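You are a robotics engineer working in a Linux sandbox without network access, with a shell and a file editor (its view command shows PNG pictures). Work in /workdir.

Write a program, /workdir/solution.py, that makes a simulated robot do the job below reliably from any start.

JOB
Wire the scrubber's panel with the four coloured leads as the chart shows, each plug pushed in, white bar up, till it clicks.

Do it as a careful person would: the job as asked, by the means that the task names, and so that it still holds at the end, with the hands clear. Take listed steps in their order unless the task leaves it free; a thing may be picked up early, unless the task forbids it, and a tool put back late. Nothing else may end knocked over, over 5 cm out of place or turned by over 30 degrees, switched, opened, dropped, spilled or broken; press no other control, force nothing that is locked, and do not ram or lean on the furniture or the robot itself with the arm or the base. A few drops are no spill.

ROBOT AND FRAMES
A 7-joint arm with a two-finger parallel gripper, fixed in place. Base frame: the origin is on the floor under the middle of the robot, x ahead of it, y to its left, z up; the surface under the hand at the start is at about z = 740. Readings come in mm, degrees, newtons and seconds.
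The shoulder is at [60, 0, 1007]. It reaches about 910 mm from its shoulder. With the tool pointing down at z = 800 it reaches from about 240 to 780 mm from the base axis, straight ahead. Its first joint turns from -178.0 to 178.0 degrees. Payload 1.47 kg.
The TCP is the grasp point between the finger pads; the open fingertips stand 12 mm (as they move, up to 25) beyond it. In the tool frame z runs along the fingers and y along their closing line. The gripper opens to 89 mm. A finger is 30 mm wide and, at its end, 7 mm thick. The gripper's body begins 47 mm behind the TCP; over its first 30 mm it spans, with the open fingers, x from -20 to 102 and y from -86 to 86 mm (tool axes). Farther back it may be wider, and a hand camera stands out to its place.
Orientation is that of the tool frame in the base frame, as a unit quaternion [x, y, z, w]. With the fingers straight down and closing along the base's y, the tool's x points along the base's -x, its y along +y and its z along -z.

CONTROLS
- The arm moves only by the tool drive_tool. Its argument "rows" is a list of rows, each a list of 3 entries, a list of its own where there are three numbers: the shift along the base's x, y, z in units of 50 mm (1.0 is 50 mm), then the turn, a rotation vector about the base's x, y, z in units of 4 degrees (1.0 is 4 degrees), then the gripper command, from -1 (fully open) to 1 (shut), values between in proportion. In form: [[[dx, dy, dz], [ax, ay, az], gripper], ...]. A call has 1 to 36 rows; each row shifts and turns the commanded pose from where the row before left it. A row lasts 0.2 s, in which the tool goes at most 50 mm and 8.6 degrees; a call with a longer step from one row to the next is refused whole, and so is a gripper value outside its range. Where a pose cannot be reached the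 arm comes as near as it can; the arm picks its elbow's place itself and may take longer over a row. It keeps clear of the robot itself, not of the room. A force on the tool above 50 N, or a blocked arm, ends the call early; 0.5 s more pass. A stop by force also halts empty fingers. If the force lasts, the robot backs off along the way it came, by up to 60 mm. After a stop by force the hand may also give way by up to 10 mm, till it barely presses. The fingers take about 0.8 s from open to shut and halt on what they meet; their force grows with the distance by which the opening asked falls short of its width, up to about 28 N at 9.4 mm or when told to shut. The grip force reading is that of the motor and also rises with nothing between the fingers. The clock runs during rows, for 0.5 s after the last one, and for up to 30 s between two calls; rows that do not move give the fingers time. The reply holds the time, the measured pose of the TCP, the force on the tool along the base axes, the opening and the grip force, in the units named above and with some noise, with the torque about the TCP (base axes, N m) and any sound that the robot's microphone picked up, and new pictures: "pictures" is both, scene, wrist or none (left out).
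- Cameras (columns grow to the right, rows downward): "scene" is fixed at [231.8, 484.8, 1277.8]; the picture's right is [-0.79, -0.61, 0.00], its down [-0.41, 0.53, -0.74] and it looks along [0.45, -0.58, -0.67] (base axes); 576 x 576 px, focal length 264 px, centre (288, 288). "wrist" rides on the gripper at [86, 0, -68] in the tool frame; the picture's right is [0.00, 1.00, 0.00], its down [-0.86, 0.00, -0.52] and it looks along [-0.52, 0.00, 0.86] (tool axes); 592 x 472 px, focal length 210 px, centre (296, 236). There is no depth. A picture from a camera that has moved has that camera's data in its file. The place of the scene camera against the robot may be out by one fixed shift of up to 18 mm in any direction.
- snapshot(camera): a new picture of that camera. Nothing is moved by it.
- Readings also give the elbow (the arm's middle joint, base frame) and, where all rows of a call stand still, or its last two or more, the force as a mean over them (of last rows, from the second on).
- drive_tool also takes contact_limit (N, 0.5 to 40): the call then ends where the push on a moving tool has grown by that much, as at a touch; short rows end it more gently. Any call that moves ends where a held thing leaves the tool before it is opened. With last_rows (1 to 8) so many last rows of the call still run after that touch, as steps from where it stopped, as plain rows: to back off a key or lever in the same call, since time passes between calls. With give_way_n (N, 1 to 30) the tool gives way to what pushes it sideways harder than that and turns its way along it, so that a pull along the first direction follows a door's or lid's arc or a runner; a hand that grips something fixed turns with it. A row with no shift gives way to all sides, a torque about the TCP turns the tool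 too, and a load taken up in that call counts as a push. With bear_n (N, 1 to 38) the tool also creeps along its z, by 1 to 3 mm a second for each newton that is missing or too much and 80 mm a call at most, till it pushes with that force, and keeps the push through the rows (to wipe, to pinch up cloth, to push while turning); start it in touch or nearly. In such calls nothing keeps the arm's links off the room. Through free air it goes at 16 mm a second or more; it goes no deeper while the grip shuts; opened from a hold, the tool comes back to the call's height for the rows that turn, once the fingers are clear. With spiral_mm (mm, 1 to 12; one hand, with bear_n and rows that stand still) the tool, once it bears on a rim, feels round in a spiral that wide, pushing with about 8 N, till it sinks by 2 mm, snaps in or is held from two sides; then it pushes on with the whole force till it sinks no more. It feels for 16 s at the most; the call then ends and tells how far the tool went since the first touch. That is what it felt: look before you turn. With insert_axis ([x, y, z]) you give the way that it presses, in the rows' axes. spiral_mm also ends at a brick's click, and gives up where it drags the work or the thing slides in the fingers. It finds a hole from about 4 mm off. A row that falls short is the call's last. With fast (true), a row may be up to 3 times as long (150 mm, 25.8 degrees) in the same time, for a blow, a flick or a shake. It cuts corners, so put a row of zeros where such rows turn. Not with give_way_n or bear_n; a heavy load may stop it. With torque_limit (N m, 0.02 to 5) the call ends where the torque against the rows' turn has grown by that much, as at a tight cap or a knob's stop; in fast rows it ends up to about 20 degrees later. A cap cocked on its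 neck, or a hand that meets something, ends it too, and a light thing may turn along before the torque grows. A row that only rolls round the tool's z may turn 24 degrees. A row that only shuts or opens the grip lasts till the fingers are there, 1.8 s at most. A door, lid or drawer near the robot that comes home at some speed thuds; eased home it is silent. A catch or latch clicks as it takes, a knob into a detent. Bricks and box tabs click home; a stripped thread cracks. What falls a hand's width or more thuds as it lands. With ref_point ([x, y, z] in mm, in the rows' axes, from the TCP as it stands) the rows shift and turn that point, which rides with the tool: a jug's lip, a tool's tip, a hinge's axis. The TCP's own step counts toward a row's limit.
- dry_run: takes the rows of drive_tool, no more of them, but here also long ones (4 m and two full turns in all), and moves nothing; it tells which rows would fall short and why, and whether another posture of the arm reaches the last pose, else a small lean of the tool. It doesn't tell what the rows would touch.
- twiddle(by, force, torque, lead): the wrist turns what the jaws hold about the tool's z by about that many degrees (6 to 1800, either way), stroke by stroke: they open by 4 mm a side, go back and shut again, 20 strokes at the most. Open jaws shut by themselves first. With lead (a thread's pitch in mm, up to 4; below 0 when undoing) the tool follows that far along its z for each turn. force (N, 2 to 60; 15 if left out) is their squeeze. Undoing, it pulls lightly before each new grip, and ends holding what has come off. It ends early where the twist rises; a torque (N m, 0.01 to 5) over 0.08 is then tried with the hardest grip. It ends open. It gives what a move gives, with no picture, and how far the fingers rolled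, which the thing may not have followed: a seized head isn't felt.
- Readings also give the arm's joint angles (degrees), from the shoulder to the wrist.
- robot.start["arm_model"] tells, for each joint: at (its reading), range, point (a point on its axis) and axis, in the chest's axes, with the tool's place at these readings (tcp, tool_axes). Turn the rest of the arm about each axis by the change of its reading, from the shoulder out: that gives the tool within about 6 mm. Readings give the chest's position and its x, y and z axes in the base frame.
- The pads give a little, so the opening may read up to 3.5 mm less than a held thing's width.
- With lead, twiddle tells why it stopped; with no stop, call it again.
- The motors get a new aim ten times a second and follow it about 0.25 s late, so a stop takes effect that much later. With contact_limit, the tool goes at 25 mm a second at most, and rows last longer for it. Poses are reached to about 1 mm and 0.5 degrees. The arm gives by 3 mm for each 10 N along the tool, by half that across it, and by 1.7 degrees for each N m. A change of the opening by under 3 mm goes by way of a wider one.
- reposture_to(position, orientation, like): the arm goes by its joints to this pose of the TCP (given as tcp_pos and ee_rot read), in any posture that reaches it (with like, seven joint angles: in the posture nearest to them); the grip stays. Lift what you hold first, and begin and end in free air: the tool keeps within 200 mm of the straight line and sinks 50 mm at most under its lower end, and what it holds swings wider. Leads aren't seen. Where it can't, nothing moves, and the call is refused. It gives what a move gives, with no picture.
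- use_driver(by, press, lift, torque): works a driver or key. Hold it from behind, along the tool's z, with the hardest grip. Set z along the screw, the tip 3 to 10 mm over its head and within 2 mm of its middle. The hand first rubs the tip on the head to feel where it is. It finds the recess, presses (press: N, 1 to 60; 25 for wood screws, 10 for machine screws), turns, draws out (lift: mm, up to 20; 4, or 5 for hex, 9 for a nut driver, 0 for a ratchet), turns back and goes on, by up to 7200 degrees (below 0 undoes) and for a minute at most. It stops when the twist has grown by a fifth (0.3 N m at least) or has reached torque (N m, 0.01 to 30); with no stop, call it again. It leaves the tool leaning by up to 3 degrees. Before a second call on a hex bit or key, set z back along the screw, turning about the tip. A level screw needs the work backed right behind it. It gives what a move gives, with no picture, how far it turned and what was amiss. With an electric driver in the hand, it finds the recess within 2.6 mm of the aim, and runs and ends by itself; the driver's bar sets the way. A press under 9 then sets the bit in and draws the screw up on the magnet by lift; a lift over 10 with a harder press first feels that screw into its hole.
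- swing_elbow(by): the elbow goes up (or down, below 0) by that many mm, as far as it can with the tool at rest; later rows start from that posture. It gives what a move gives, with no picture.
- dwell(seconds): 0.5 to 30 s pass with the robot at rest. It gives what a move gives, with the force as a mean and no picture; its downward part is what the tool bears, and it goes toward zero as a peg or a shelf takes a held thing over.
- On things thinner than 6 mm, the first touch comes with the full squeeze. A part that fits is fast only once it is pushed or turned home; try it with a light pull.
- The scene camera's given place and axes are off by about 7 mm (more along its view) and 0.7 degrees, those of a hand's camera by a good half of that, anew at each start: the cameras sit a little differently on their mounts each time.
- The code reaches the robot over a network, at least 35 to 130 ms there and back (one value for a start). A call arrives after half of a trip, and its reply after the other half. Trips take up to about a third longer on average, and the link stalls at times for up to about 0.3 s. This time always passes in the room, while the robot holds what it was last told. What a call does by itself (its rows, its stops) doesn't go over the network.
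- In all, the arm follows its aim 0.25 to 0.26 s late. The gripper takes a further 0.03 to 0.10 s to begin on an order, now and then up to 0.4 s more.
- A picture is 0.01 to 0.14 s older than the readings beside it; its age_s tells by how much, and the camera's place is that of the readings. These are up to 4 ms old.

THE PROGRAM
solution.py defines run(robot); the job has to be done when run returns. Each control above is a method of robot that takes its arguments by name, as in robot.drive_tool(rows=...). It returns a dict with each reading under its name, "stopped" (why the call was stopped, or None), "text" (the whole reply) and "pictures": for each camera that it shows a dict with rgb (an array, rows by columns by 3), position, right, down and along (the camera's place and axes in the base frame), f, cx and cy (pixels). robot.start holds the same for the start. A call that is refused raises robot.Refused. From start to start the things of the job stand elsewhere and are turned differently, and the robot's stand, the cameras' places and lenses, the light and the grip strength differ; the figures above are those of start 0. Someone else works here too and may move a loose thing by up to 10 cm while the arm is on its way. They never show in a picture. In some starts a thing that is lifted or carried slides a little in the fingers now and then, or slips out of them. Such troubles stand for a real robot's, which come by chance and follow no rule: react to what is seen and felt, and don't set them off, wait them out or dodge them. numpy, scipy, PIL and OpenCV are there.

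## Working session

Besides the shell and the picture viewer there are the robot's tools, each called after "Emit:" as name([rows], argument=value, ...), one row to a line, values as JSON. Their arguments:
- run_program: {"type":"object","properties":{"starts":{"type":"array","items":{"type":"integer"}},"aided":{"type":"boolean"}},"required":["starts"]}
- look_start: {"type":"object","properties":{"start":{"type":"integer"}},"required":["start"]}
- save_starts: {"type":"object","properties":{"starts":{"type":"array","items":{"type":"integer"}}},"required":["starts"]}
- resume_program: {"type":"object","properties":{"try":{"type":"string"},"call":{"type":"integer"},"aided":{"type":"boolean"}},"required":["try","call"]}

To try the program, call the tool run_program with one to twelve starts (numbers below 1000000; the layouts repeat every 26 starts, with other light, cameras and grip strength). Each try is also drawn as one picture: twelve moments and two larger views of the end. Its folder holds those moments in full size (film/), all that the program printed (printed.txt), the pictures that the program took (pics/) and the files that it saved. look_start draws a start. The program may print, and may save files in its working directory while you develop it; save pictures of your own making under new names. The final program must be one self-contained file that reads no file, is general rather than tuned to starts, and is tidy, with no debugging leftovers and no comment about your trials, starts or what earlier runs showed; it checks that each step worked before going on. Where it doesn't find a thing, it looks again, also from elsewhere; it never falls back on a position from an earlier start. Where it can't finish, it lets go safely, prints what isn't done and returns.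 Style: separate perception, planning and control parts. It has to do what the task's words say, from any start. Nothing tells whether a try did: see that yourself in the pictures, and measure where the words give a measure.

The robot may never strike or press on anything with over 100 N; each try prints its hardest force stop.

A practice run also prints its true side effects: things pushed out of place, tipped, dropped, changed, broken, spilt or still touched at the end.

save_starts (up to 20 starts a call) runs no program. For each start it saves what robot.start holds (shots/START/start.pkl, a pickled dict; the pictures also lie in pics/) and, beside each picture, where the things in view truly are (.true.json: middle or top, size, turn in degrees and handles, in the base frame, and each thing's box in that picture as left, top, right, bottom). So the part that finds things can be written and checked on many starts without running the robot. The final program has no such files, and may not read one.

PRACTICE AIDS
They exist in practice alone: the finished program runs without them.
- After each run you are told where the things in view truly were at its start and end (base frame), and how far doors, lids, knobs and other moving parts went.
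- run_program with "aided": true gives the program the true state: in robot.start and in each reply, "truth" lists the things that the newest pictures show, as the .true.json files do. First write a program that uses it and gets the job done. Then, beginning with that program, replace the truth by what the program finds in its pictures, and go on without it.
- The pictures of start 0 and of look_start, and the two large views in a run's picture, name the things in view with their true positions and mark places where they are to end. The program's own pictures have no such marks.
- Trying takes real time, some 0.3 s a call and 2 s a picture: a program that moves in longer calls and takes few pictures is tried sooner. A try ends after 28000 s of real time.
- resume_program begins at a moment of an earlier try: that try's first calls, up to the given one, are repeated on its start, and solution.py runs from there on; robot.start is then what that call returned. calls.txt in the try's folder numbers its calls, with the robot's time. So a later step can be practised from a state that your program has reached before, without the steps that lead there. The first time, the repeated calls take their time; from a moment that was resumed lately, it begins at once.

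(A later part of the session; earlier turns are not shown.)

```bash
cd /workdir && cat src/e_control.py
```

```text
# ======================================================================================
# Control
# ======================================================================================

class Setback(Exception):
    """A step did not work out; the job goes on from a fresh look."""


class Arm:
    """Moves the hand between poses given in the panel's frame, and takes pictures."""

    def __init__(self, robot):
        self.robot, self.reply = robot, robot.start
        self.frame, self.mount = np.eye(4), np.eye(4)
        self.table_colour = None
        self.grip = -1.0
        self.snaps = self.pops = 0

    @property
    def hand(self):
        tool = np.eye(4)
        tool[:3, :3] = Rotation.from_quat(self.reply["ee_rot"]).as_matrix()
        tool[:3, 3] = self.reply["tcp_pos"]
        return inverse(self.frame) @ tool @ TOOL_IN_HAND

    @property
    def gap(self):
        return self.reply["finger_gap"]

    @property
    def side(self):
        return 1 if self.reply["joint angles"][6] > 0 else -1

    @property
    def contorted(self):
        """Whether the first joint is near its stop or the wrist has flipped over."""
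        joints = self.reply["joint angles"]
        return abs(joints[0]) > 125 or joints[5] < 0

    def _call(self, control, **arguments):
        try:
            return control(**arguments)
        except self.robot.Refused as refusal:
            raise Setback(f"a call was refused: {refusal}") from refusal

    def _act(self, control, **arguments):
        self.reply = self._call(control, **arguments)
        heard = str(self.reply.get("heard", ""))
        self.snaps += heard.count("snap")
        self.pops += heard.count("pop")
        log_reply(self.reply)

    def _rows(self, waypoints, stride, turn):
        rows, here = [], self.frame @ self.hand
        for waypoint in waypoints:
            there = self.frame @ waypoint
            shift = there[:3, 3] - here[:3, 3]
            spin = Rotation.from_matrix(there[:3, :3] @ here[:3, :3].T).as_rotvec(degrees=True)
            count = int(np.ceil(max(np.linalg.norm(shift) / stride, np.linalg.norm(spin) / turn) - 1e-3))
            if count:
                rows += [[(shift / count / 50).tolist(), (spin / count / 4).tolist(), self.grip]] * count
                here = there
        return rows

    def _still(self, count):
        return [[[0, 0, 0], [0, 0, 0], self.grip]] * count

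    def _drive(self, rows, **options):
        """Runs rows; returns whether they ran to their end."""
        for first in range(0, len(rows), 36):
            self._act(self.robot.drive_tool, rows=rows[first:first + 36], **options)
            if self.reply["stopped"]:
                return False
        return True

    def can_follow(self, *waypoints):
        rows = self._rows(waypoints, 4000, 60) + self._still(1)
        return "short" not in self._call(self.robot.dry_run, rows=rows)["text"]

    def move(self, *waypoints, stride=36.0, **guard):
        """Goes along a way on which nothing should resist."""
        if not self._drive(self._rows(waypoints, stride, 7.0) + self._still(1), **guard):
            raise Setback(f"the arm was stopped: {self.reply['stopped']}")
        if distance(self.hand, waypoints[-1]) > 12:
            raise Setback("the arm fell short")

    def settle(self, target, tolerance, tries=4):
        """Goes to a pose nearby and takes out what is left of the error."""
        for _ in range(tries):
            error = inverse(target) @ self.hand
            turn = np.degrees(Rotation.from_matrix(error[:3, :3]).magnitude())
            if np.abs(error[:3, 3]).max() < tolerance and turn < 1.5 * tolerance:
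                return
            self.move(target, stride=6.0)

    def feel(self, *waypoints, force, stride):
        """Goes slowly along a way until something resists with this force."""
        self._drive(self._rows(waypoints, stride, 2.0) + self._still(1), contact_limit=force)

    def search_and_push(self, force):
        """Feels for an opening with what is held, and pushes it in along the panel's x."""
        self._drive(self._still(4), bear_n=force, spiral_mm=5, insert_axis=self.frame[:3, 0].tolist())

    def open(self, gap, wait=True):
        self.grip = float(np.clip(1 - 2 * gap / FULL_GAP, -1, 1))
        if wait:
            self._drive(self._still(2))

    def wind_wrist(self, side, bearing):
        """Goes to the plain posture at this bearing (base frame), high up, with the wrist on this side."""
        place = pose([SHOULDER[0], 0, TABLE_Z + 260], bearing) @ pose([380, 0, 0])
        self._drive(self._rows([inverse(self.frame) @ place @ pose(yaw=35 * self.side)], 36.0, 7.0))
        tool = place @ pose(yaw=35 * side) @ TOOL_IN_HAND
        self._act(self.robot.reposture_to, position=tool[:3, 3].tolist(),
                  orientation=Rotation.from_matrix(tool[:3, :3]).as_quat().tolist(),
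                  like=[bearing, -5, 0, 115, 0, 70, 145 * side])

    def view_of(self, picture):
        view = View(picture, self.gap)
        view.camera = inverse(self.frame) @ view.reported @ self.mount
        if self.table_colour is not None:
            view.sort_colours(self.table_colour)
        return view

    def look(self):
        self._drive(self._still(1), pictures="wrist")
        log_view(self)
        return self.view_of(self.reply["pictures"]["wrist"])


class Job:
    """Finds the panel, reads the chart, and then looks, plans and acts until all plugs are in."""

    MOST_STEPS = 60
    LIGHT = 4.0         # N: a touch
    GUARD = 7.0         # N: less than it takes to pull a plug out
    PUSH = 20.0         # N: enough to push a plug home
    # The least and the most that the shut fingers' opening may read, for each kind of step.
    GAPS = {"insert": (20, 23.5), "press": (20, 23.5), "lay": (20, 28), "drag": (0.5, 32), "roll": (2, 12)}

    def __init__(self, robot):
        self.robot, self.arm = robot, Arm(robot)
        self.wiring = None
        self.views = []
        self.table = Table({}, [], {})
        self.clicked = set()
        self.failures = []

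    @property
    def reach(self):
        return Reach(self.arm.frame, self.arm.side)

    def travel(self, hand, side, *onward):
        """Goes over the panel's height to a pose from which the arm can go on to the others."""
        arm = self.arm

        def route():
            return [self.reach.overhead(arm.hand, arm.side), self.reach.overhead(hand, side), hand]

        if side != arm.side or arm.contorted or not arm.can_follow(*route(), *onward):
            log("   wind wrist", side, "was", arm.side, joints(arm))
            arm.move(route()[0])
            arm.wind_wrist(side, self.reach.bearing(hand[:3, 3]) + heading(arm.frame))
            if not arm.can_follow(*route(), *onward):
                raise Setback("out of reach")
        arm.move(*route())

    # ---- Looking ----

    def look_from(self, viewpoints):
        """Pictures from those of the camera's places (x, y, z, yaw, pitch) that the arm gets to."""
        views = []
        self.arm.open(FULL_GAP, wait=False)
        for *camera, yaw, pitch in viewpoints:
            hand = self.reach.viewpoint(np.array(camera, float), yaw, pitch)
            try:
                if hand is not None:
                    self.travel(hand, self.arm.side)
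                    views.append(self.arm.look())
            except Setback as setback:
                print("No picture from there:", setback)
        return views

    def find_panel(self):
        """Seeks the panel from where the hand is and, failing that, from all around."""
        arm = self.arm
        first = arm.look()
        arm.wind_wrist(arm.side, 0)
        if self.measure_panel(first):
            return
        for bearing in (0, 40, -40, 80, -80):
            arm.wind_wrist(arm.side, bearing)
            arm.move(inverse(arm.frame) @ pose([SHOULDER[0], 0, TABLE_Z + 320], bearing) @ pose([380, 0, 0], 0, 12))
            if self.measure_panel(arm.look()):
                return
        raise Setback("the panel was not found")

    def measure_panel(self, view):
        """If the view shows the panel, looks at it closely and takes it for the frame of all poses."""
        arm, side = self.arm, self.arm.side
        rough, score = search_panel(view)
        log("panel rough", rough[:3, 3], heading(rough), score)
        if score < 0.35:
            return False
        arm.frame = rough
        views = self.look_from([(-190, 0, 250, 0, 12)])
        rough, score = search_panel(views[0]) if views else (rough, 0)
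        log("panel rough", rough[:3, 3], heading(rough), score)
        if score < 0.45:
            return False
        arm.frame = rough
        views += self.look_from([(-130, 150 * side, 215, -10 * side, 0), (-170, -170 * side, 210, 45 * side, 10),
                                 (-200, 0, 170, 10 * side, 35)])
        fit = calibrate(views, rough)
        log_fit(fit)
        if fit.agreement < 0.7 or len(views) < 3:
            return False
        arm.frame, arm.mount = fit.panel, fit.mount
        for view in views:
            view.camera = fit.camera(view)
        arm.table_colour = table_colour(views)
        return True

    def find_wiring(self):
        for viewpoint in ((-70, 0, 320, 0, 42), (-130, 80, 300, 0, 48), (-130, -80, 300, 0, 48),
                          (-40, 0, 300, 0, 55), (-100, 0, 360, 0, 35)):
            for view in self.look_from([viewpoint]):
                self.wiring = read_chart(view)
                log("wiring", self.wiring)
            if self.wiring:
                return
        raise Setback("the chart could not be read")

    def unfinished(self):
        return [socket for socket in range(len(SOCKET_Y)) if socket not in self.clicked]

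    def survey(self, effort):
        """Looks along the panel where work is left; with more effort, more widely and from elsewhere."""
        ys = [plug.place[1] for plug in self.table.loose] + [SOCKET_Y[socket] for socket in self.unfinished()]
        if effort or not self.views:
            ys = [-340 - 50 * min(effort, 3), 340 + 50 * min(effort, 3)]
        low, high = (min(ys) - 40, max(ys) + 40) if ys and not self.arm.pops else (min(ys + [-290]), max(ys + [290]))
        count = max(3, int(np.ceil((high - low) / 170)) + 1)
        ys = (low + high) / 2 + np.linspace(-0.5, 0.5, count) * max(high - low, 220)
        if abs(self.arm.hand[1, 3] - ys[0]) > abs(self.arm.hand[1, 3] - ys[-1]):
            ys = ys[::-1]
        xs, z = ((-220, -120), 240) if effort < 2 else (((-90, -180), 200), ((-200, -330), 260))[effort % 2]
        views = self.look_from([(xs[(index + effort) % 2], y, z, 0, 0) for index, y in enumerate(ys)])
        if len(views) < 2:
            raise Setback("the table could not be looked over")
        self.views = views
        seated = self.check_sockets()
        loose = []
        for colour in COLOURS:
            count = sum(wanted == colour and socket not in seated for socket, wanted in enumerate(self.wiring))
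            loose += find_plugs(views, colour, count, seated, self.table.loose) if count else []
        self.table = Table(map_leads(views), loose, seated)
        log_table(self)

    def check_sockets(self):
        """Returns the plugs in the sockets, and ceases to trust those that may have come loose."""
        seated = {socket: plug for socket, plug in {**self.table.seated, **find_seated(self.views, self.wiring)}.items()
                  if plug}
        loosened = {socket for socket in self.clicked
                    if socket not in seated or seated[socket].place[0] < -PLUG_FRONT - 3}
        self.clicked = self.clicked - loosened if len(loosened) >= self.arm.pops else set()
        self.arm.pops = 0
        return seated

    # ---- Handling ----

    def aim(self, step):
        """Takes a close look at the plug; returns the step's grasp, set right by what that shows."""
        grasp, old = step.grasp, step.grasp.plug
        patch = Patch(self.arm.look(), old.colour, old.place)
        alone, cost = refine_plug([patch], old.pose, [15, 15, 0, 0, 0, 30])
        match = 1 - cost / patch.blank_cost()
        log("   close", describe(Plug(old.colour, alone, match)))
        least, farthest = (0.2, 9) if step.kind == "drag" else (0.45, 5)
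        if match < least or distance(alone, old.pose) > farthest:
            raise Setback("the plug is no longer where it was")
        new = refine_plug([patch] + patches_of(self.views, old.colour, old.place)[:2], alone, [5, 5, 3, 10, 10, 10])[0]
        change = pose(new[:3, 3] * [1, 1, 0], heading(new)) @ inverse(pose(old.place * [1, 1, 0], heading(old.pose)))
        return replace(grasp, plug=replace(old, pose=new), hand=change @ grasp.hand)

    def take_hold(self, step):
        """Comes down on the step's grasp and shuts the fingers; returns the grasp as it came out."""
        arm, grasp = self.arm, step.grasp
        arm.open(grasp.gap, wait=False)
        rise = [0, 0, 43 if grasp.hand[2, 3] < 50 else 20]
        self.travel(shifted(backed_off(grasp.hand), rise), step.side, grasp.hand, *step.path, *step.further)
        if grasp.part != "cable" and step.kind != "press":
            grasp = self.aim(step)
        arm.settle(shifted(backed_off(grasp.hand), rise), 1.0, tries=2)
        arm.feel(backed_off(grasp.hand), grasp.hand, force=self.GUARD, stride=5)
        log("   down", (arm.hand[:3, 3] - grasp.hand[:3, 3]).round(1))
        if distance(arm.hand, grasp.hand) > 5:
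            raise Setback("something is under the fingers")
        if not arm.reply["stopped"]:
            arm.settle(grasp.hand, 1.2, tries=1)
        arm.open(0)
        grasp = replace(grasp, hand=arm.hand)
        log("   gap", arm.gap, arm.reply["grip_force"], "held", grasp.held[:3, 3].round(1), joints(arm))
        thinnest, thickest = self.GAPS[step.kind]
        if not thinnest <= arm.gap <= thickest:
            raise Setback(f"the fingers did not close on the plug's {grasp.part} alone")
        return grasp

    def carry(self, path):
        """Follows a path with what is held; a cable that snags stops the hand."""
        self.arm.move(*path, stride=20, contact_limit=self.GUARD)

    def holds_fast(self):
        """Tries the plug with a light pull."""
        arm = self.arm
        start = arm.hand
        arm.feel(shifted(start, [-7, 0, 0]), force=self.LIGHT, stride=0.4)
        log("   pulled", (arm.hand[:3, 3] - start[:3, 3]).round(1))
        return bool(arm.reply["stopped"]) and distance(arm.hand, start) < 4

    def push_home(self, socket, held):
        """Touches the socket with the plug, feels for the opening and pushes.

        Returns whether the plug is fast, and the x of its middle at the first touch.
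        """
        arm = self.arm
        snaps, pops = arm.snaps, arm.pops
        arm.feel(shifted(arm.hand, [-PLUG_FRONT - (arm.hand @ held)[0, 3] + 6, 0, 0]), force=self.LIGHT, stride=1.5)
        touched = (arm.hand @ held)[0, 3]
        log("   touched", ((arm.hand @ held)[:3, 3] - socket_pose(socket)[:3, 3]).round(1))
        arm.search_and_push(self.PUSH)
        log("   pushed", ((arm.hand @ held)[:3, 3] - socket_pose(socket)[:3, 3]).round(1), "snap", arm.snaps - snaps, joints(arm))
        if arm.snaps > snaps:
            return True, touched
        fast = self.holds_fast()
        if fast or arm.pops > pops:
            arm.pops = pops
            arm.feel(shifted(arm.hand, [14, 0, 0]), force=self.PUSH, stride=1.5)
        return fast or arm.snaps > snaps, touched

    def insert(self, grasp, socket):
        """Lines the plug up with its socket by sight and pushes it in, in a few tries."""
        arm, held = self.arm, grasp.held
        around = Surroundings(self.table, grasp.plug)
        for _ in range(3):
            held = measure_held(arm.look(), grasp.plug.colour, arm.hand, held)
            if held is None:
                raise Setback("the plug is no longer in the fingers")
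            entered = shifted(socket_pose(socket), [-4, 0, 0]) @ inverse(held)
            if around.collides(entered, 22.0) or self.reach.slack(entered, arm.side) < -3:
                raise Setback("the plug has slid too far in the fingers")
            start = shifted(before_socket(socket), [4, 0, 0]) @ inverse(held)
            arm.settle(start, 0.8, tries=2)
            log("   at", ((arm.hand @ held)[:3, 3] - socket_pose(socket)[:3, 3]).round(1), "held", held[:3, 3].round(1))
            fast, touched = self.push_home(socket, held)
            if fast:
                return
            arm.move(shifted(arm.hand, [start[0, 3] - 4 - arm.hand[0, 3], 0, 0]), stride=5)
            held = held_by_touch(held, entered, -PLUG_TIP - touched)
        raise Setback("the plug would not go in")

    def put_back(self, grasp):
        """Takes a plug that is still in the fingers back to where it was picked up."""
        arm = self.arm
        if arm.gap > 10:
            if np.linalg.norm((arm.hand - grasp.hand)[:2, 3]) > 30:
                path = grasp.carrying(arm.hand @ grasp.held, grasp.hand @ grasp.held)
                arm.move(*path[:-1], stride=20, contact_limit=1.3 * self.GUARD)
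            arm.feel(shifted(grasp.hand, [0, 0, 1.5]), force=self.GUARD, stride=5)

    def let_go(self):
        """Opens the fingers a little and takes the hand up."""
        arm = self.arm
        if arm.grip > 0.99:
            arm.open(arm.gap + 9)
        clear = shifted(arm.hand, 22 * arm.hand[:3, 2] - [2, 0, 0])
        arm.move(clear, shifted(clear, [-8, 0, max(0, SAFE_Z - 50 - clear[2, 3])]), stride=20)

    def do_step(self, step):
        log_step(step, self.arm)
        grasp = self.take_hold(step)
        try:
            if step.kind == "insert":
                self.carry(grasp.carrying(grasp.hand @ grasp.held, before_socket(step.socket)))
                self.insert(grasp, step.socket)
            elif step.kind == "press":
                if not self.push_home(step.socket, grasp.held)[0]:
                    self.arm.feel(grasp.hand, force=self.GUARD, stride=2)
                    raise Setback("the plug is in its socket but does not click")
            else:
                self.carry(step.path[:-1])
                self.arm.feel(step.path[-1], force=self.LIGHT, stride=5)
        except Setback:
            if step.kind in ("insert", "lay"):
                self.put_back(grasp)
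            raise
        self.table.loose = [plug for plug in self.table.loose if plug is not step.grasp.plug]
        if step.socket is None:
            self.table.loose.append(replace(grasp.plug, pose=self.arm.hand @ grasp.held))
        else:
            self.table.seated[step.socket] = replace(grasp.plug, pose=socket_pose(step.socket))
            self.clicked.add(step.socket)

    def attempt(self, step):
        """Does a step and leaves the hand empty and up, whatever happens."""
        try:
            self.do_step(step)
        except Setback as setback:
            print(f"Setback with a {step.grasp.plug.colour} plug: {setback}")
            self.failures.append(step)
        finally:
            self.let_go()

    def next_step(self):
        planner = Planner(self.reach, self.table, self.wiring, self.failures)
        presses = (planner.pressing(socket) for socket in self.unfinished() if socket in self.table.seated)
        return next((step for step in presses if step), None) or planner.next_step()

    def wire(self):
        effort = 0
        for _ in range(self.MOST_STEPS):
            try:
                all_were_in = not self.unfinished()
                self.survey(effort)
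                if all_were_in and not self.unfinished():
                    return
                missing = len(SOCKET_Y) - len(self.table.seated) - len(self.table.loose)
                step = self.next_step() if effort or not missing else None
                effort = int(missing > 0) if step else effort + 1
                if step:
                    self.attempt(step)
            except Setback as setback:
                print("Setback:", setback)
                effort += 1
            if effort > 5:
                return

    def run(self):
        try:
            self.find_panel()
            self.find_wiring()
            self.wire()
        except Setback as setback:
            print("Cannot go on:", setback)
        if self.unfinished():
            print("Not done: no plug is home in", ", ".join(SOCKET_NAMES[socket] for socket in self.unfinished()))
        else:
            print("All eight plugs are home.")


def run(robot):
    Job(robot).run()
```

```bash
cd /workdir && cat src/d_planning.py
```

```text
# ======================================================================================
# Planning
# ======================================================================================

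CARRY_Z = 70.0          # a carried plug passes over those that are already in
SAFE_Z = 150.0          # at this height the hand passes over the whole panel
LEAD_SPAN = 340.0       # how far apart a lead's plugs may be without a pull on its cable
DETOUR = 10.0           # the cost of handling a plug once more before it can be put in


class Reach:
    """What the arm can reach.

    The last joint's stop lies just where the camera faces the robot, so the wrist is always
    wound to one side (+1 or -1) of it, and gets only a little past the stop by swinging the elbow.
    """

    UPPER_ARM, FOREARM, FOREARM_KINK, WRIST_OFFSET, WRIST_TO_TCP = 297.7, 351.2, 12.75, 76.0, 247.0

    def __init__(self, panel, side):
        self.panel, self.side = panel, side
        self.shoulder = transform(inverse(panel), SHOULDER)

    def slack(self, hand, side):
        """Positive if the arm reaches this pose with room to spare; in about degrees."""
        turns = -side * np.radians(np.arange(8.0, 150, 6))
        outward = np.outer(np.cos(turns), hand[:3, 0]) + np.outer(np.sin(turns), hand[:3, 1])
        arm = hand[:3, 3] + self.WRIST_TO_TCP * hand[:3, 2] - self.WRIST_OFFSET * outward - self.shoulder
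        length = np.linalg.norm(arm, axis=1)
        cosine = (self.FOREARM ** 2 + length ** 2 - self.UPPER_ARM ** 2) / (2 * self.FOREARM * length)
        swing = np.degrees(np.arccos(np.clip(cosine, -1, 1))) + self.FOREARM_KINK
        across = (np.cross(outward, hand[:3, 2]) * arm).sum(axis=1)
        needed = np.abs(np.degrees(np.arctan2(across, (outward * arm).sum(axis=1))))
        return np.minimum.reduce([0.82 * swing - needed, (638 - length) / 2, (length - 200) / 2]).max()

    def choose_side(self, hands):
        """The side that serves all these poses best, and its cost (infinite if neither does)."""
        costs = {}
        for side in (self.side, -self.side):
            slack = min(self.slack(hand, side) for hand in hands)
            costs[side] = np.inf if slack <= 0 else 0.4 * max(0, 6 - slack) + 0.5 * (side != self.side)
        side = min(costs, key=costs.get)
        return side, costs[side]

    def bearing(self, place):
        """The direction from the shoulder to this place."""
        offset = place - self.shoulder
        return np.degrees(np.arctan2(offset[1], offset[0]))

    def overhead(self, hand, side):
        """This pose at the safe height, and drawn toward the shoulder if that is too far out."""
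        lifted = shifted(hand, [0, 0, max(0, SAFE_Z - hand[2, 3])])
        inward = -direction(self.bearing(hand[:3, 3]))
        choices = [shifted(lifted, back * inward) for back in range(0, 61, 15)]
        return next((choice for choice in choices if self.slack(choice, side) > 2), lifted)

    def viewpoint(self, camera, yaw, pitch):
        """A pose of the hand that brings the camera as nearly as can be to this place and turn."""
        bearing = self.bearing(camera)
        toward = np.sign(wrap(bearing + 30 * self.side - yaw))
        changes = itertools.product(range(0, 121, 6), range(0, 31, 6), range(-80, 241, 40))
        for turn, lean, nearer in sorted(changes, key=lambda c: c[0] + 2 * c[1] + abs(c[2])):
            hand = pose(camera - nearer * direction(bearing), yaw + toward * turn, pitch + lean) @ pose(-CAMERA_IN_HAND)
            if self.slack(hand, self.side) > 3:
                return hand
        return None


# ---- What is in the way --------------------------------------------------------------

@functools.lru_cache(maxsize=None)
def hand_underside(gap):
    """Points all over the undersides of the hand's parts, and points between the fingertips."""
    body = [((-22, 22), (-gap / 2 - 54, gap / 2 + 54), (42,)), ((-104, -20), (-28, 28), (46,)),
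            ((-60, 60), (-60, 60), (85,)), ((-100, 100), (-100, 100), (190,))]
    points = []
    for (x0, x1), (y0, y1), (z, *_) in finger_boxes(gap) + body:
        step = 2.5 if z < -10 else 6.0 if z < 50 else 20.0
        xs, ys = (np.linspace(a, b, int((b - a) / step) + 2) for a, b in ((x0, x1), (y0, y1)))
        points.append(plane_grid(xs, ys, z).reshape(-1, 3))
    between = plane_grid(np.linspace(-15, 15, 13), np.linspace(-gap / 2, gap / 2, 13), -FINGER_LENGTH)
    return np.concatenate(points), between.reshape(-1, 3)


def backed_off(hand):
    """The pose from which the fingers slide down over what they are to hold."""
    return shifted(hand, 22 * np.cross(direction(heading(hand)), hand[:3, 1]))


def plug_outline(plug, margin=0.0):
    """Corner points around a plug, from its tip to its tail."""
    wide, high = PLUG_HALF_WIDTH + margin, PLUG_HALF_HEIGHT
    return transform(plug, np.concatenate([
        corners((PLUG_BACK - margin, PLUG_TIP + margin), (-wide, wide), (-high, high)),
        corners((PLUG_TAIL - margin,), (-3 - margin, 3 + margin), (0,))]))


@functools.lru_cache(maxsize=None)
def panel_heights():
    panel = HeightMap()
    panel.add(corners((1, 200), (-344, 344), (7,)))
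    panel.add(corners((LABEL_X - 3, 200), (-333, 333), (92,)))
    panel.add(corners((48, 200), (-333, 333), (140,)))
    panel.add(corners((170, 200), (-720, 720), (400,)))
    for y in SOCKET_Y:
        panel.add(corners((-1, LABEL_X), (y - 17, y + 17), (SOCKET_Z + 15,)))
    return panel.heights


@dataclass
class Table:
    """All that one look along the panel has shown."""
    leads: dict         # colour: HeightMap
    loose: list         # plugs on the table
    seated: dict        # socket: the plug in it


class Surroundings:
    """What is in the hand's way when it handles one plug: solid things, and cables that give."""

    def __init__(self, table, plug):
        self.table, self.plug = table, plug
        self.solid = HeightMap(panel_heights().copy())
        for other in table.loose + list(table.seated.values()):
            if other is not plug:
                self.solid.add(plug_outline(other.pose, 0.5))
        self.own_cable = trace_cable(table.leads[plug.colour], plug)
        own = table.leads[plug.colour].heights.copy()
        own[self.solid.outline(plug_outline(plug.pose, 6))] = 0
        for piece in [plug.pose @ pose([PLUG_TAIL - 6, 0, 0])] + self.own_cable:
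            own[self.solid.outline(transform(piece, corners((-7, 7), (-7, 7), (0,))))] = 0
        others = [lead.heights for colour, lead in table.leads.items() if colour != plug.colour]
        self.cables = HeightMap(np.maximum.reduce(others + [own]))

    def collides(self, hand, gap):
        """Whether the hand meets something solid at this pose or on its way straight down to it."""
        points = transform(hand, hand_underside(gap)[0])
        return bool((self.solid.at(points) > points[:, 2]).any())

    def snag(self, hand, gap):
        """The cost of the cables that the hand would press down or catch between its fingers."""
        if self.collides(hand, gap) or self.collides(backed_off(hand), gap):
            return np.inf
        pressed, caught = (np.maximum(self.cables.at(points) - points[:, 2] - 1, 0)
                           for points in (transform(hand, part) for part in hand_underside(gap)))
        return 0.3 * (np.minimum(pressed / 4, 1) + pressed / 20).sum() + 0.9 * np.minimum(caught / 4, 1).sum()

    def cover(self):
        """The cost of the cables that would be lifted with the plug."""
        top = plane_grid(np.arange(PLUG_BACK, PLUG_TIP, 2.5), np.arange(-7.5, 8, 2.5), 0).reshape(-1, 3)
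        over = self.cables.at(transform(self.plug.pose, top)) > self.plug.place[2] + 7
        return 1.2 * over.sum()

    def burden(self):
        """The cost of the other plugs that lie on this one's cable and would be scooped up by it."""
        lead, cost = self.table.leads[self.plug.colour], 0.0
        for other in self.table.loose:
            if other.colour != self.plug.colour and other.propped:
                heights = lead.heights[lead.outline(plug_outline(other.pose, 9))]
                if ((heights > 0) & (heights < other.place[2] + 4)).sum() > 5:
                    cost += DETOUR * np.clip(2 - distance(other.pose, self.plug.pose) / 130, 0.2, 1.2)
        return cost

    def clutter(self, spot):
        """The cost of having a plug lie at this pose."""
        points = transform(spot, plane_grid(np.arange(-30.0, 31, 4), np.arange(-28.0, 29, 4), 0).reshape(-1, 3))
        return 0.3 * (self.solid.at(points) > 0).sum() + 0.012 * self.cables.at(points).sum()


# ---- Grasps --------------------------------------------------------------------------

@dataclass
class Grasp:
    plug: Plug
    hand: np.ndarray
    gap: float          # the opening with which the fingers come down
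    cost: float
    part: str           # what the fingers close on: "body", "boot" or "cable"
    proper: bool = False    # whether the plug can be pushed home with this grasp

    def held(self):
        """The plug's pose in the hand once the fingers have squared its body."""
        held = inverse(self.hand) @ self.plug.pose
        forward = held[:3, 0] * [1, 0, 1] / np.hypot(held[0, 0], held[2, 0])
        side = np.abs(held[1, 1:3]).argmax()
        across = np.array([0.0, np.sign(held[1, 1 + side]), 0.0])
        axes = [across, np.cross(forward, across)] if side == 0 else [np.cross(across, forward), across]
        held[:3, :3], held[1, 3] = np.stack([forward] + axes, axis=1), 0
        return held

    def carrying(self, start, goal):
        """Poses of the hand that take the plug up, along the panel at a distance from it, and down."""
        lifted, over = (shifted(end, [0, 0, max(CARRY_Z - end[2, 3], 15)]) for end in (start, goal))
        away = [shifted(end, [min(0, -60 - end[0, 3]), 0, 0]) for end in (lifted, over)]
        return [plug @ inverse(self.held) for plug in (lifted, *away, over, goal)]


def hand_astride(place, yaw, gap, front, below, floor, lean=0.0, roll=0.0):
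    """The hand astride a line through this place.

    Its fingers reach front past the place and below under it, but stay floor above the table.
    """
    axes = pose(yaw=yaw, roll=roll)[:3, :3]
    hand = pose(place, yaw, 0, roll) @ pose(pitch=lean)
    wide = gap / 2 + FINGER_THICKNESS
    tips = corners((-FINGER_HALF_WIDTH, FINGER_HALF_WIDTH), (-wide, wide), (-FINGER_LENGTH,))
    local = transform(pose(pitch=lean), tips)
    hand = shifted(hand, axes @ [front - local[:, 0].max(), 0, -below - local[:, 2].min()])
    return shifted(hand, axes[:, 2] * max(0, floor - transform(hand, tips)[:, 2].min()) / axes[2, 2])


def body_grasps(around, rolls=(0,)):
    """The ways to take a plug by its body that hit nothing solid, the best first."""
    plug = around.plug
    pitch = plug.pitch if abs(plug.pitch) > 6 else 0.0
    rooms = ((14, 0), (9, 1), (5, 4))
    fronts = ((9.5, 0), (5, 1.5), (0, 4), (-6, 8), (18, 3), (28, 8))
    postures = ((0, 0), (0, 8), (0, 14), (0, 20), (180, 0))
    found = []
    for (room, room_cost), (front, front_cost), (back, lean), roll, tip in itertools.product(
            rooms, fronts, postures, {plug.tilt + roll for roll in rolls} | {plug.tilt / 2}, (1.5, 6.0)):
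        askew = abs(roll - plug.tilt)
        if (lean > 10 or askew) and (tip > 2 or front < 5):
            continue
        gap = room + (22.0 if plug.half_height == PLUG_HALF_HEIGHT else 16.0)
        sense = -1 if back else 1
        hand = hand_astride(plug.place, heading(plug.pose) + back, gap, front, plug.half_height + 1 - tip, tip,
                            lean + sense * pitch, sense * roll)
        shallow = transform(inverse(hand), plug.place)[2] < -FINGER_LENGTH - 2
        cost = room_cost + front_cost + 0.4 * (tip - 1.5) + 0.1 * lean + 0.3 * askew + 6 * shallow + around.snag(hand, gap)
        proper = plug.upright and not back and 0 <= front < 10 and askew < 5
        found.append(Grasp(plug, hand, gap, cost, "body", proper))
    return sorted((grasp for grasp in found if grasp.cost < np.inf), key=lambda grasp: grasp.cost)


def cable_grasps(around):
    """The ways to take a plug's cable that hit nothing solid, the best first."""
    found = []
    for index, piece in list(enumerate(around.own_cable))[2::2]:
        for gap, back, roll in itertools.product((22.0, 14.0), (0, 180), (0, -10, 10)):
            hand = hand_astride(piece[:3, 3], heading(piece) + back, gap, FINGER_HALF_WIDTH, 8, 0.3, 0, roll)
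            cost = 2 + 0.25 * index + 0.3 * (22 - gap) + 0.5 * abs(roll) + 2 * bool(back) + around.snag(hand, gap)
            found.append(Grasp(around.plug, hand, gap, cost, "cable"))
    return sorted((grasp for grasp in found if grasp.cost < np.inf), key=lambda grasp: grasp.cost)


# ---- Steps ---------------------------------------------------------------------------

@dataclass
class Errand:
    """A loose plug, the socket that it is meant for, and the pose of its lead's other plug."""
    plug: Plug
    socket: int
    partner: np.ndarray


@dataclass
class Step:
    """Take hold and follow a path; then push the plug into a socket, or just let go."""
    kind: str
    grasp: Grasp
    path: list
    side: int
    cost: float
    socket: int = None
    further: tuple = ()     # poses after the path that the arm has to reach in order to push


def cheapest(steps):
    return min((step for step in steps if step and step.cost < np.inf), key=lambda step: step.cost, default=None)


def before_socket(socket):
    return shifted(socket_pose(socket), [-21, 0, 0.6])


class Planner:
    """Chooses the next step from what lies on the table."""

    def __init__(self, reach, table, wiring, failures):
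        """failures holds the steps that have not worked out."""
        self.reach, self.table, self.wiring, self.failures = reach, table, wiring, failures

    def step(self, kind, grasp, path, cost, socket=None, further=()):
        """Makes a step, and adds the costs of its grasp and of reaching it all."""
        side, strain = self.reach.choose_side([grasp.hand, shifted(grasp.hand, [0, 0, 70]), *path[-2:], *further])
        for failed in self.failures:
            if failed.kind == kind and failed.grasp.part == grasp.part and distance(failed.grasp.plug.pose, grasp.plug.pose) < 25:
                alike = np.abs(failed.grasp.hand - grasp.hand)[:3].dot([30, 30, 30, 1]).max() < 4
                cost += 6 if alike else 3
        return Step(kind, grasp, path, side, cost + grasp.cost + strain, socket, tuple(further))

    def insertion(self, around, grasps, socket):
        """The best of these grasps with which the arm also reaches the socket."""
        best = None
        for grasp in grasps:
            if grasp.proper and (best is None or grasp.cost < best.cost):
                entered, beyond = (shifted(socket_pose(socket), [x, 0, 0]) @ inverse(grasp.held) for x in (-3, 8))
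                if not around.collides(entered, 22.0):
                    path = grasp.carrying(grasp.plug.pose, before_socket(socket))
                    best = cheapest([best, self.step("insert", grasp, path, 0, socket, [beyond])])
        return best

    def pressing(self, socket):
        """Taking a plug that sticks in its socket, in order to push it home."""
        grasps = body_grasps(Surroundings(self.table, self.table.seated[socket]))
        return cheapest(self.step("press", grasp, [], 0, socket, [shifted(grasp.hand, [15, 0, 0])])
                        for grasp in grasps if grasp.proper and grasp.gap < 34)

    def prospect(self, errand, around, spot):
        """The cost of having the plug lie at this pose, from where it has to be put in later."""
        plug = Plug(errand.plug.colour, spot, 1.0)
        hands = {lean: hand_astride(plug.place, heading(spot), 36, 9.5, 7.5, 1.5, lean) for lean in (0, 14, 20)}
        grasps = [Grasp(plug, hand, 36, 0.1 * lean, "body", True) for lean, hand in hands.items()]
        onward = self.insertion(around, grasps, errand.socket)
        far = distance(spot, socket_pose(errand.socket))
        taut = max(0, distance(spot, errand.partner) - LEAD_SPAN)
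        return around.clutter(spot) + (onward.cost if onward else DETOUR) + 0.01 * far + 0.1 * taut

    def laying(self, errand, around, grasps):
        """Carrying the plug to a free place."""
        plug = errand.plug
        spots = [pose([x, SOCKET_Y[errand.socket] + y, PLUG_HALF_HEIGHT], yaw) for x, y, yaw in
                 itertools.product(range(-220, -69, 30), range(-150, 151, 30), range(-45, 46, 15))]
        side_of_partner = np.sign(plug.place[1] - errand.partner[1, 3])
        spots = [spot for spot in spots if (spot[1, 3] - errand.partner[1, 3]) * side_of_partner > 50]
        spots.sort(key=lambda spot: around.clutter(spot) + 0.01 * distance(spot, plug.pose) + 0.02 * abs(heading(spot)))
        spots = sorted(((self.prospect(errand, around, spot), spot) for spot in spots[:80]), key=lambda s: s[0])
        best = None
        for grasp in grasps:
            if best and grasp.cost + spots[0][0] >= best.cost:
                break
            if self.reach.choose_side([grasp.hand])[1] < np.inf:
                for cost, spot in spots[:30]:
                    path = grasp.carrying(plug.pose, shifted(spot, [0, 0, 1.5]))
                    best = cheapest([best, self.step("lay", grasp, path, cost)])
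        return best

    def dragging(self, errand, around, grasps):
        """Drawing the plug backward over the table, by its body or its cable, from under other things."""
        plug = errand.plug
        grasps = [grasp for grasp in grasps if self.reach.choose_side([grasp.hand])[1] < np.inf]
        steps = []
        for grasp in sorted(grasps, key=lambda grasp: grasp.cost)[:6]:
            trail = [plug.pose] + (around.own_cable if grasp.part == "cable" else [])
            trail = trail[:1 + np.argmin([distance(piece, shifted(grasp.hand, [0, 0, -25])) for piece in trail])]
            raised = shifted(grasp.hand, [0, 0, 5])
            hanging = max(0, transform(grasp.hand, hand_underside(grasp.gap)[0])[:, 2].min() - 8)
            for turn, length in itertools.product(range(-60, 61, 30), (45, 75, 105)):
                way = pose(trail[-1][:3, 3], heading(trail[-1]) + turn)
                onward = trail[1:] + [way @ pose([-back, 0, 0]) for back in range(6, length + 1, 6)]
                spot = next((piece for piece in onward if distance(piece, plug.pose) >= length), onward[-1]).copy()
                spot[2, 3] = PLUG_HALF_HEIGHT
                sweep = [shifted(raised, -back * way[:3, 0]) for back in range(15, length + 1, 15)]
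                cost = 0.15 * sum(around.snag(hand, 22.0 if grasp.part == "body" else 5.0) for hand in sweep)
                cost += self.prospect(errand, around, spot) + 0.02 * abs(turn) + 0.01 * length
                steps.append(self.step("drag", grasp, [raised, sweep[-1], shifted(sweep[-1], [0, 0, -4 - hanging])], cost))
        return cheapest(steps)

    def rolling(self, around):
        """Rolling a plug that does not lie bar up over to its next face, by its boot."""
        plug, steps = around.plug, []
        axis = pose(plug.place, heading(plug.pose))
        for sense, back, start in itertools.product((1, -1), (0, 180), (18, 8)):
            to_go = (sense * plug.roll) % 360
            if to_go > 215:
                continue
            front = 2 * FINGER_HALF_WIDTH - PLUG_BACK + 1.5 if back else PLUG_BACK - 1.5
            hand = hand_astride(plug.place, heading(axis) + back, 16.0, front, 11, 0.5, 0,
                                sense * start * (-1 if back else 1))
            path = [shifted(axis, [0, 0, max(0, 15 - plug.place[2])]) @ pose(roll=-sense * turn) @ inverse(axis) @ hand
                    for turn in np.linspace(0, start + 50, 4)]
            cost = 0.3 * (18 - start) + 0.02 * to_go + 0.3 * around.snag(path[-1], 8.0)
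            steps.append(self.step("roll", Grasp(plug, hand, 16.0, around.snag(hand, 16.0), "boot"), path, cost))
        return cheapest(steps)

    def remedy(self, errand, around):
        """A step that makes it easier to put this plug in."""
        grasps = body_grasps(around, rolls=(0, -8, 8, -15, 15))
        steps = [self.dragging(errand, around, grasps + cable_grasps(around))]
        if errand.plug.upright:
            steps.append(self.laying(errand, around, grasps))
            penalties = [2.0, around.cover() + around.burden()]
        else:
            steps.append(self.rolling(around))
            penalties = [DETOUR, around.cover()]
        for step, penalty in zip(steps, penalties):
            if step:
                step.cost += penalty
        return cheapest(steps)

    def errands(self):
        """Gives each loose plug its socket, left to left, so that no lead gets a loop."""
        errands = []
        for colour in COLOURS:
            sockets = [socket for socket, wanted in enumerate(self.wiring) if wanted == colour]
            empty = [socket for socket in sockets if socket not in self.table.seated]
            loose = sorted((plug for plug in self.table.loose if plug.colour == colour), key=lambda plug: -plug.place[1])
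            if len(loose) == len(empty) == 2:
                errands += [Errand(loose[0], empty[0], loose[1].pose), Errand(loose[1], empty[1], loose[0].pose)]
            elif loose and empty:
                socket = min(empty, key=lambda socket: abs(SOCKET_Y[socket] - loose[0].place[1]))
                errands.append(Errand(loose[0], socket, socket_pose(sum(sockets) - socket)))
        return errands

    def next_step(self):
        """The most promising step for the loose plugs, or None."""
        errands = self.errands()
        options, best = [], None
        for errand, regret in zip(errands, regrets(errands)):
            around = Surroundings(self.table, errand.plug)
            step = self.insertion(around, body_grasps(around), errand.socket)
            log("      option", errand.plug.colour, errand.socket, "regret %.1f cover %.1f burden %.1f" % (regret, around.cover(), around.burden()), step and round(float(step.cost), 1))
            if step:
                step.cost += regret + around.cover() + around.burden()
            options.append((regret, errand, around))
            best = cheapest([best, step])
        for regret, errand, around in sorted(options, key=lambda option: option[0]):
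            if best is None or best.cost > DETOUR + regret + 3:
                step = self.remedy(errand, around)
                log("      remedy", errand.plug.colour, errand.socket, step and (step.kind, step.grasp.part, round(float(step.cost), 1)))
                if step:
                    step.cost = DETOUR + regret + 0.6 * step.cost
                best = cheapest([best, step])
        return best


# ---- The order of the plugs ----------------------------------------------------------

def cable_course(one, other):
    """Points of a curve along which a cable will roughly lie, with its plugs at these poses."""
    t = np.linspace(0, 1, 40)[:, None]
    for bulge in range(300, 0, -15):
        a, b, c, d = (transform(plug, [PLUG_TAIL - back, 0, 0])[:2]
                      for plug, back in ((one, 0), (one, bulge), (other, bulge), (other, 0)))
        points = (1 - t) ** 3 * a + 3 * (1 - t) ** 2 * t * b + 3 * (1 - t) * t ** 2 * c + t ** 3 * d
        if np.linalg.norm(np.diff(points, axis=0), axis=1).sum() < CABLE_LENGTH - 10:
            break
    return points


def regrets(errands):
    """For each errand: how much more trouble is to be expected in all if it is done first.

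    Trouble comes where a plug is carried past its partner (a loop), where it drags its partner
    along, and where a cable comes to lie across a plug that has yet to be taken.
    """
    everything = frozenset(range(len(errands)))
    leads = {frozenset(i for i in everything if errands[i].plug.colour == colour) for colour in COLOURS}

    @functools.lru_cache(maxsize=None)
    def covering(moved):
        first, *second = (errands[i] for i in moved)
        course = cable_course(socket_pose(first.socket), socket_pose(second[0].socket) if second else first.partner)
        gaps = [np.linalg.norm(course - errand.plug.place[:2], axis=1).min() for errand in errands]
        return DETOUR * np.exp(-(np.array(gaps) / 30) ** 2)

    def trouble(index, done):
        errand, cost = errands[index], 0.0
        for lead in leads:
            if lead & done and index not in lead:
                cost += covering(lead & done)[index]
            elif index in lead and len(lead - done) == 2:
                start, goal = (y - errand.partner[1, 3] for y in (errand.plug.place[1], SOCKET_Y[errand.socket]))
                cost += 3 * DETOUR * np.clip((20 - goal * np.sign(start)) / 50, 0, 1)
                cost += 0.03 * max(0, distance(socket_pose(errand.socket), errand.partner) - LEAD_SPAN)
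        return cost

    @functools.lru_cache(maxsize=None)
    def still_to_come(done):
        return min((trouble(i, done) + still_to_come(done | {i}) for i in everything - done), default=0.0)

    nothing = frozenset()
    return [trouble(i, nothing) + still_to_come(frozenset([i])) - still_to_come(nothing) for i in range(len(errands))]
```

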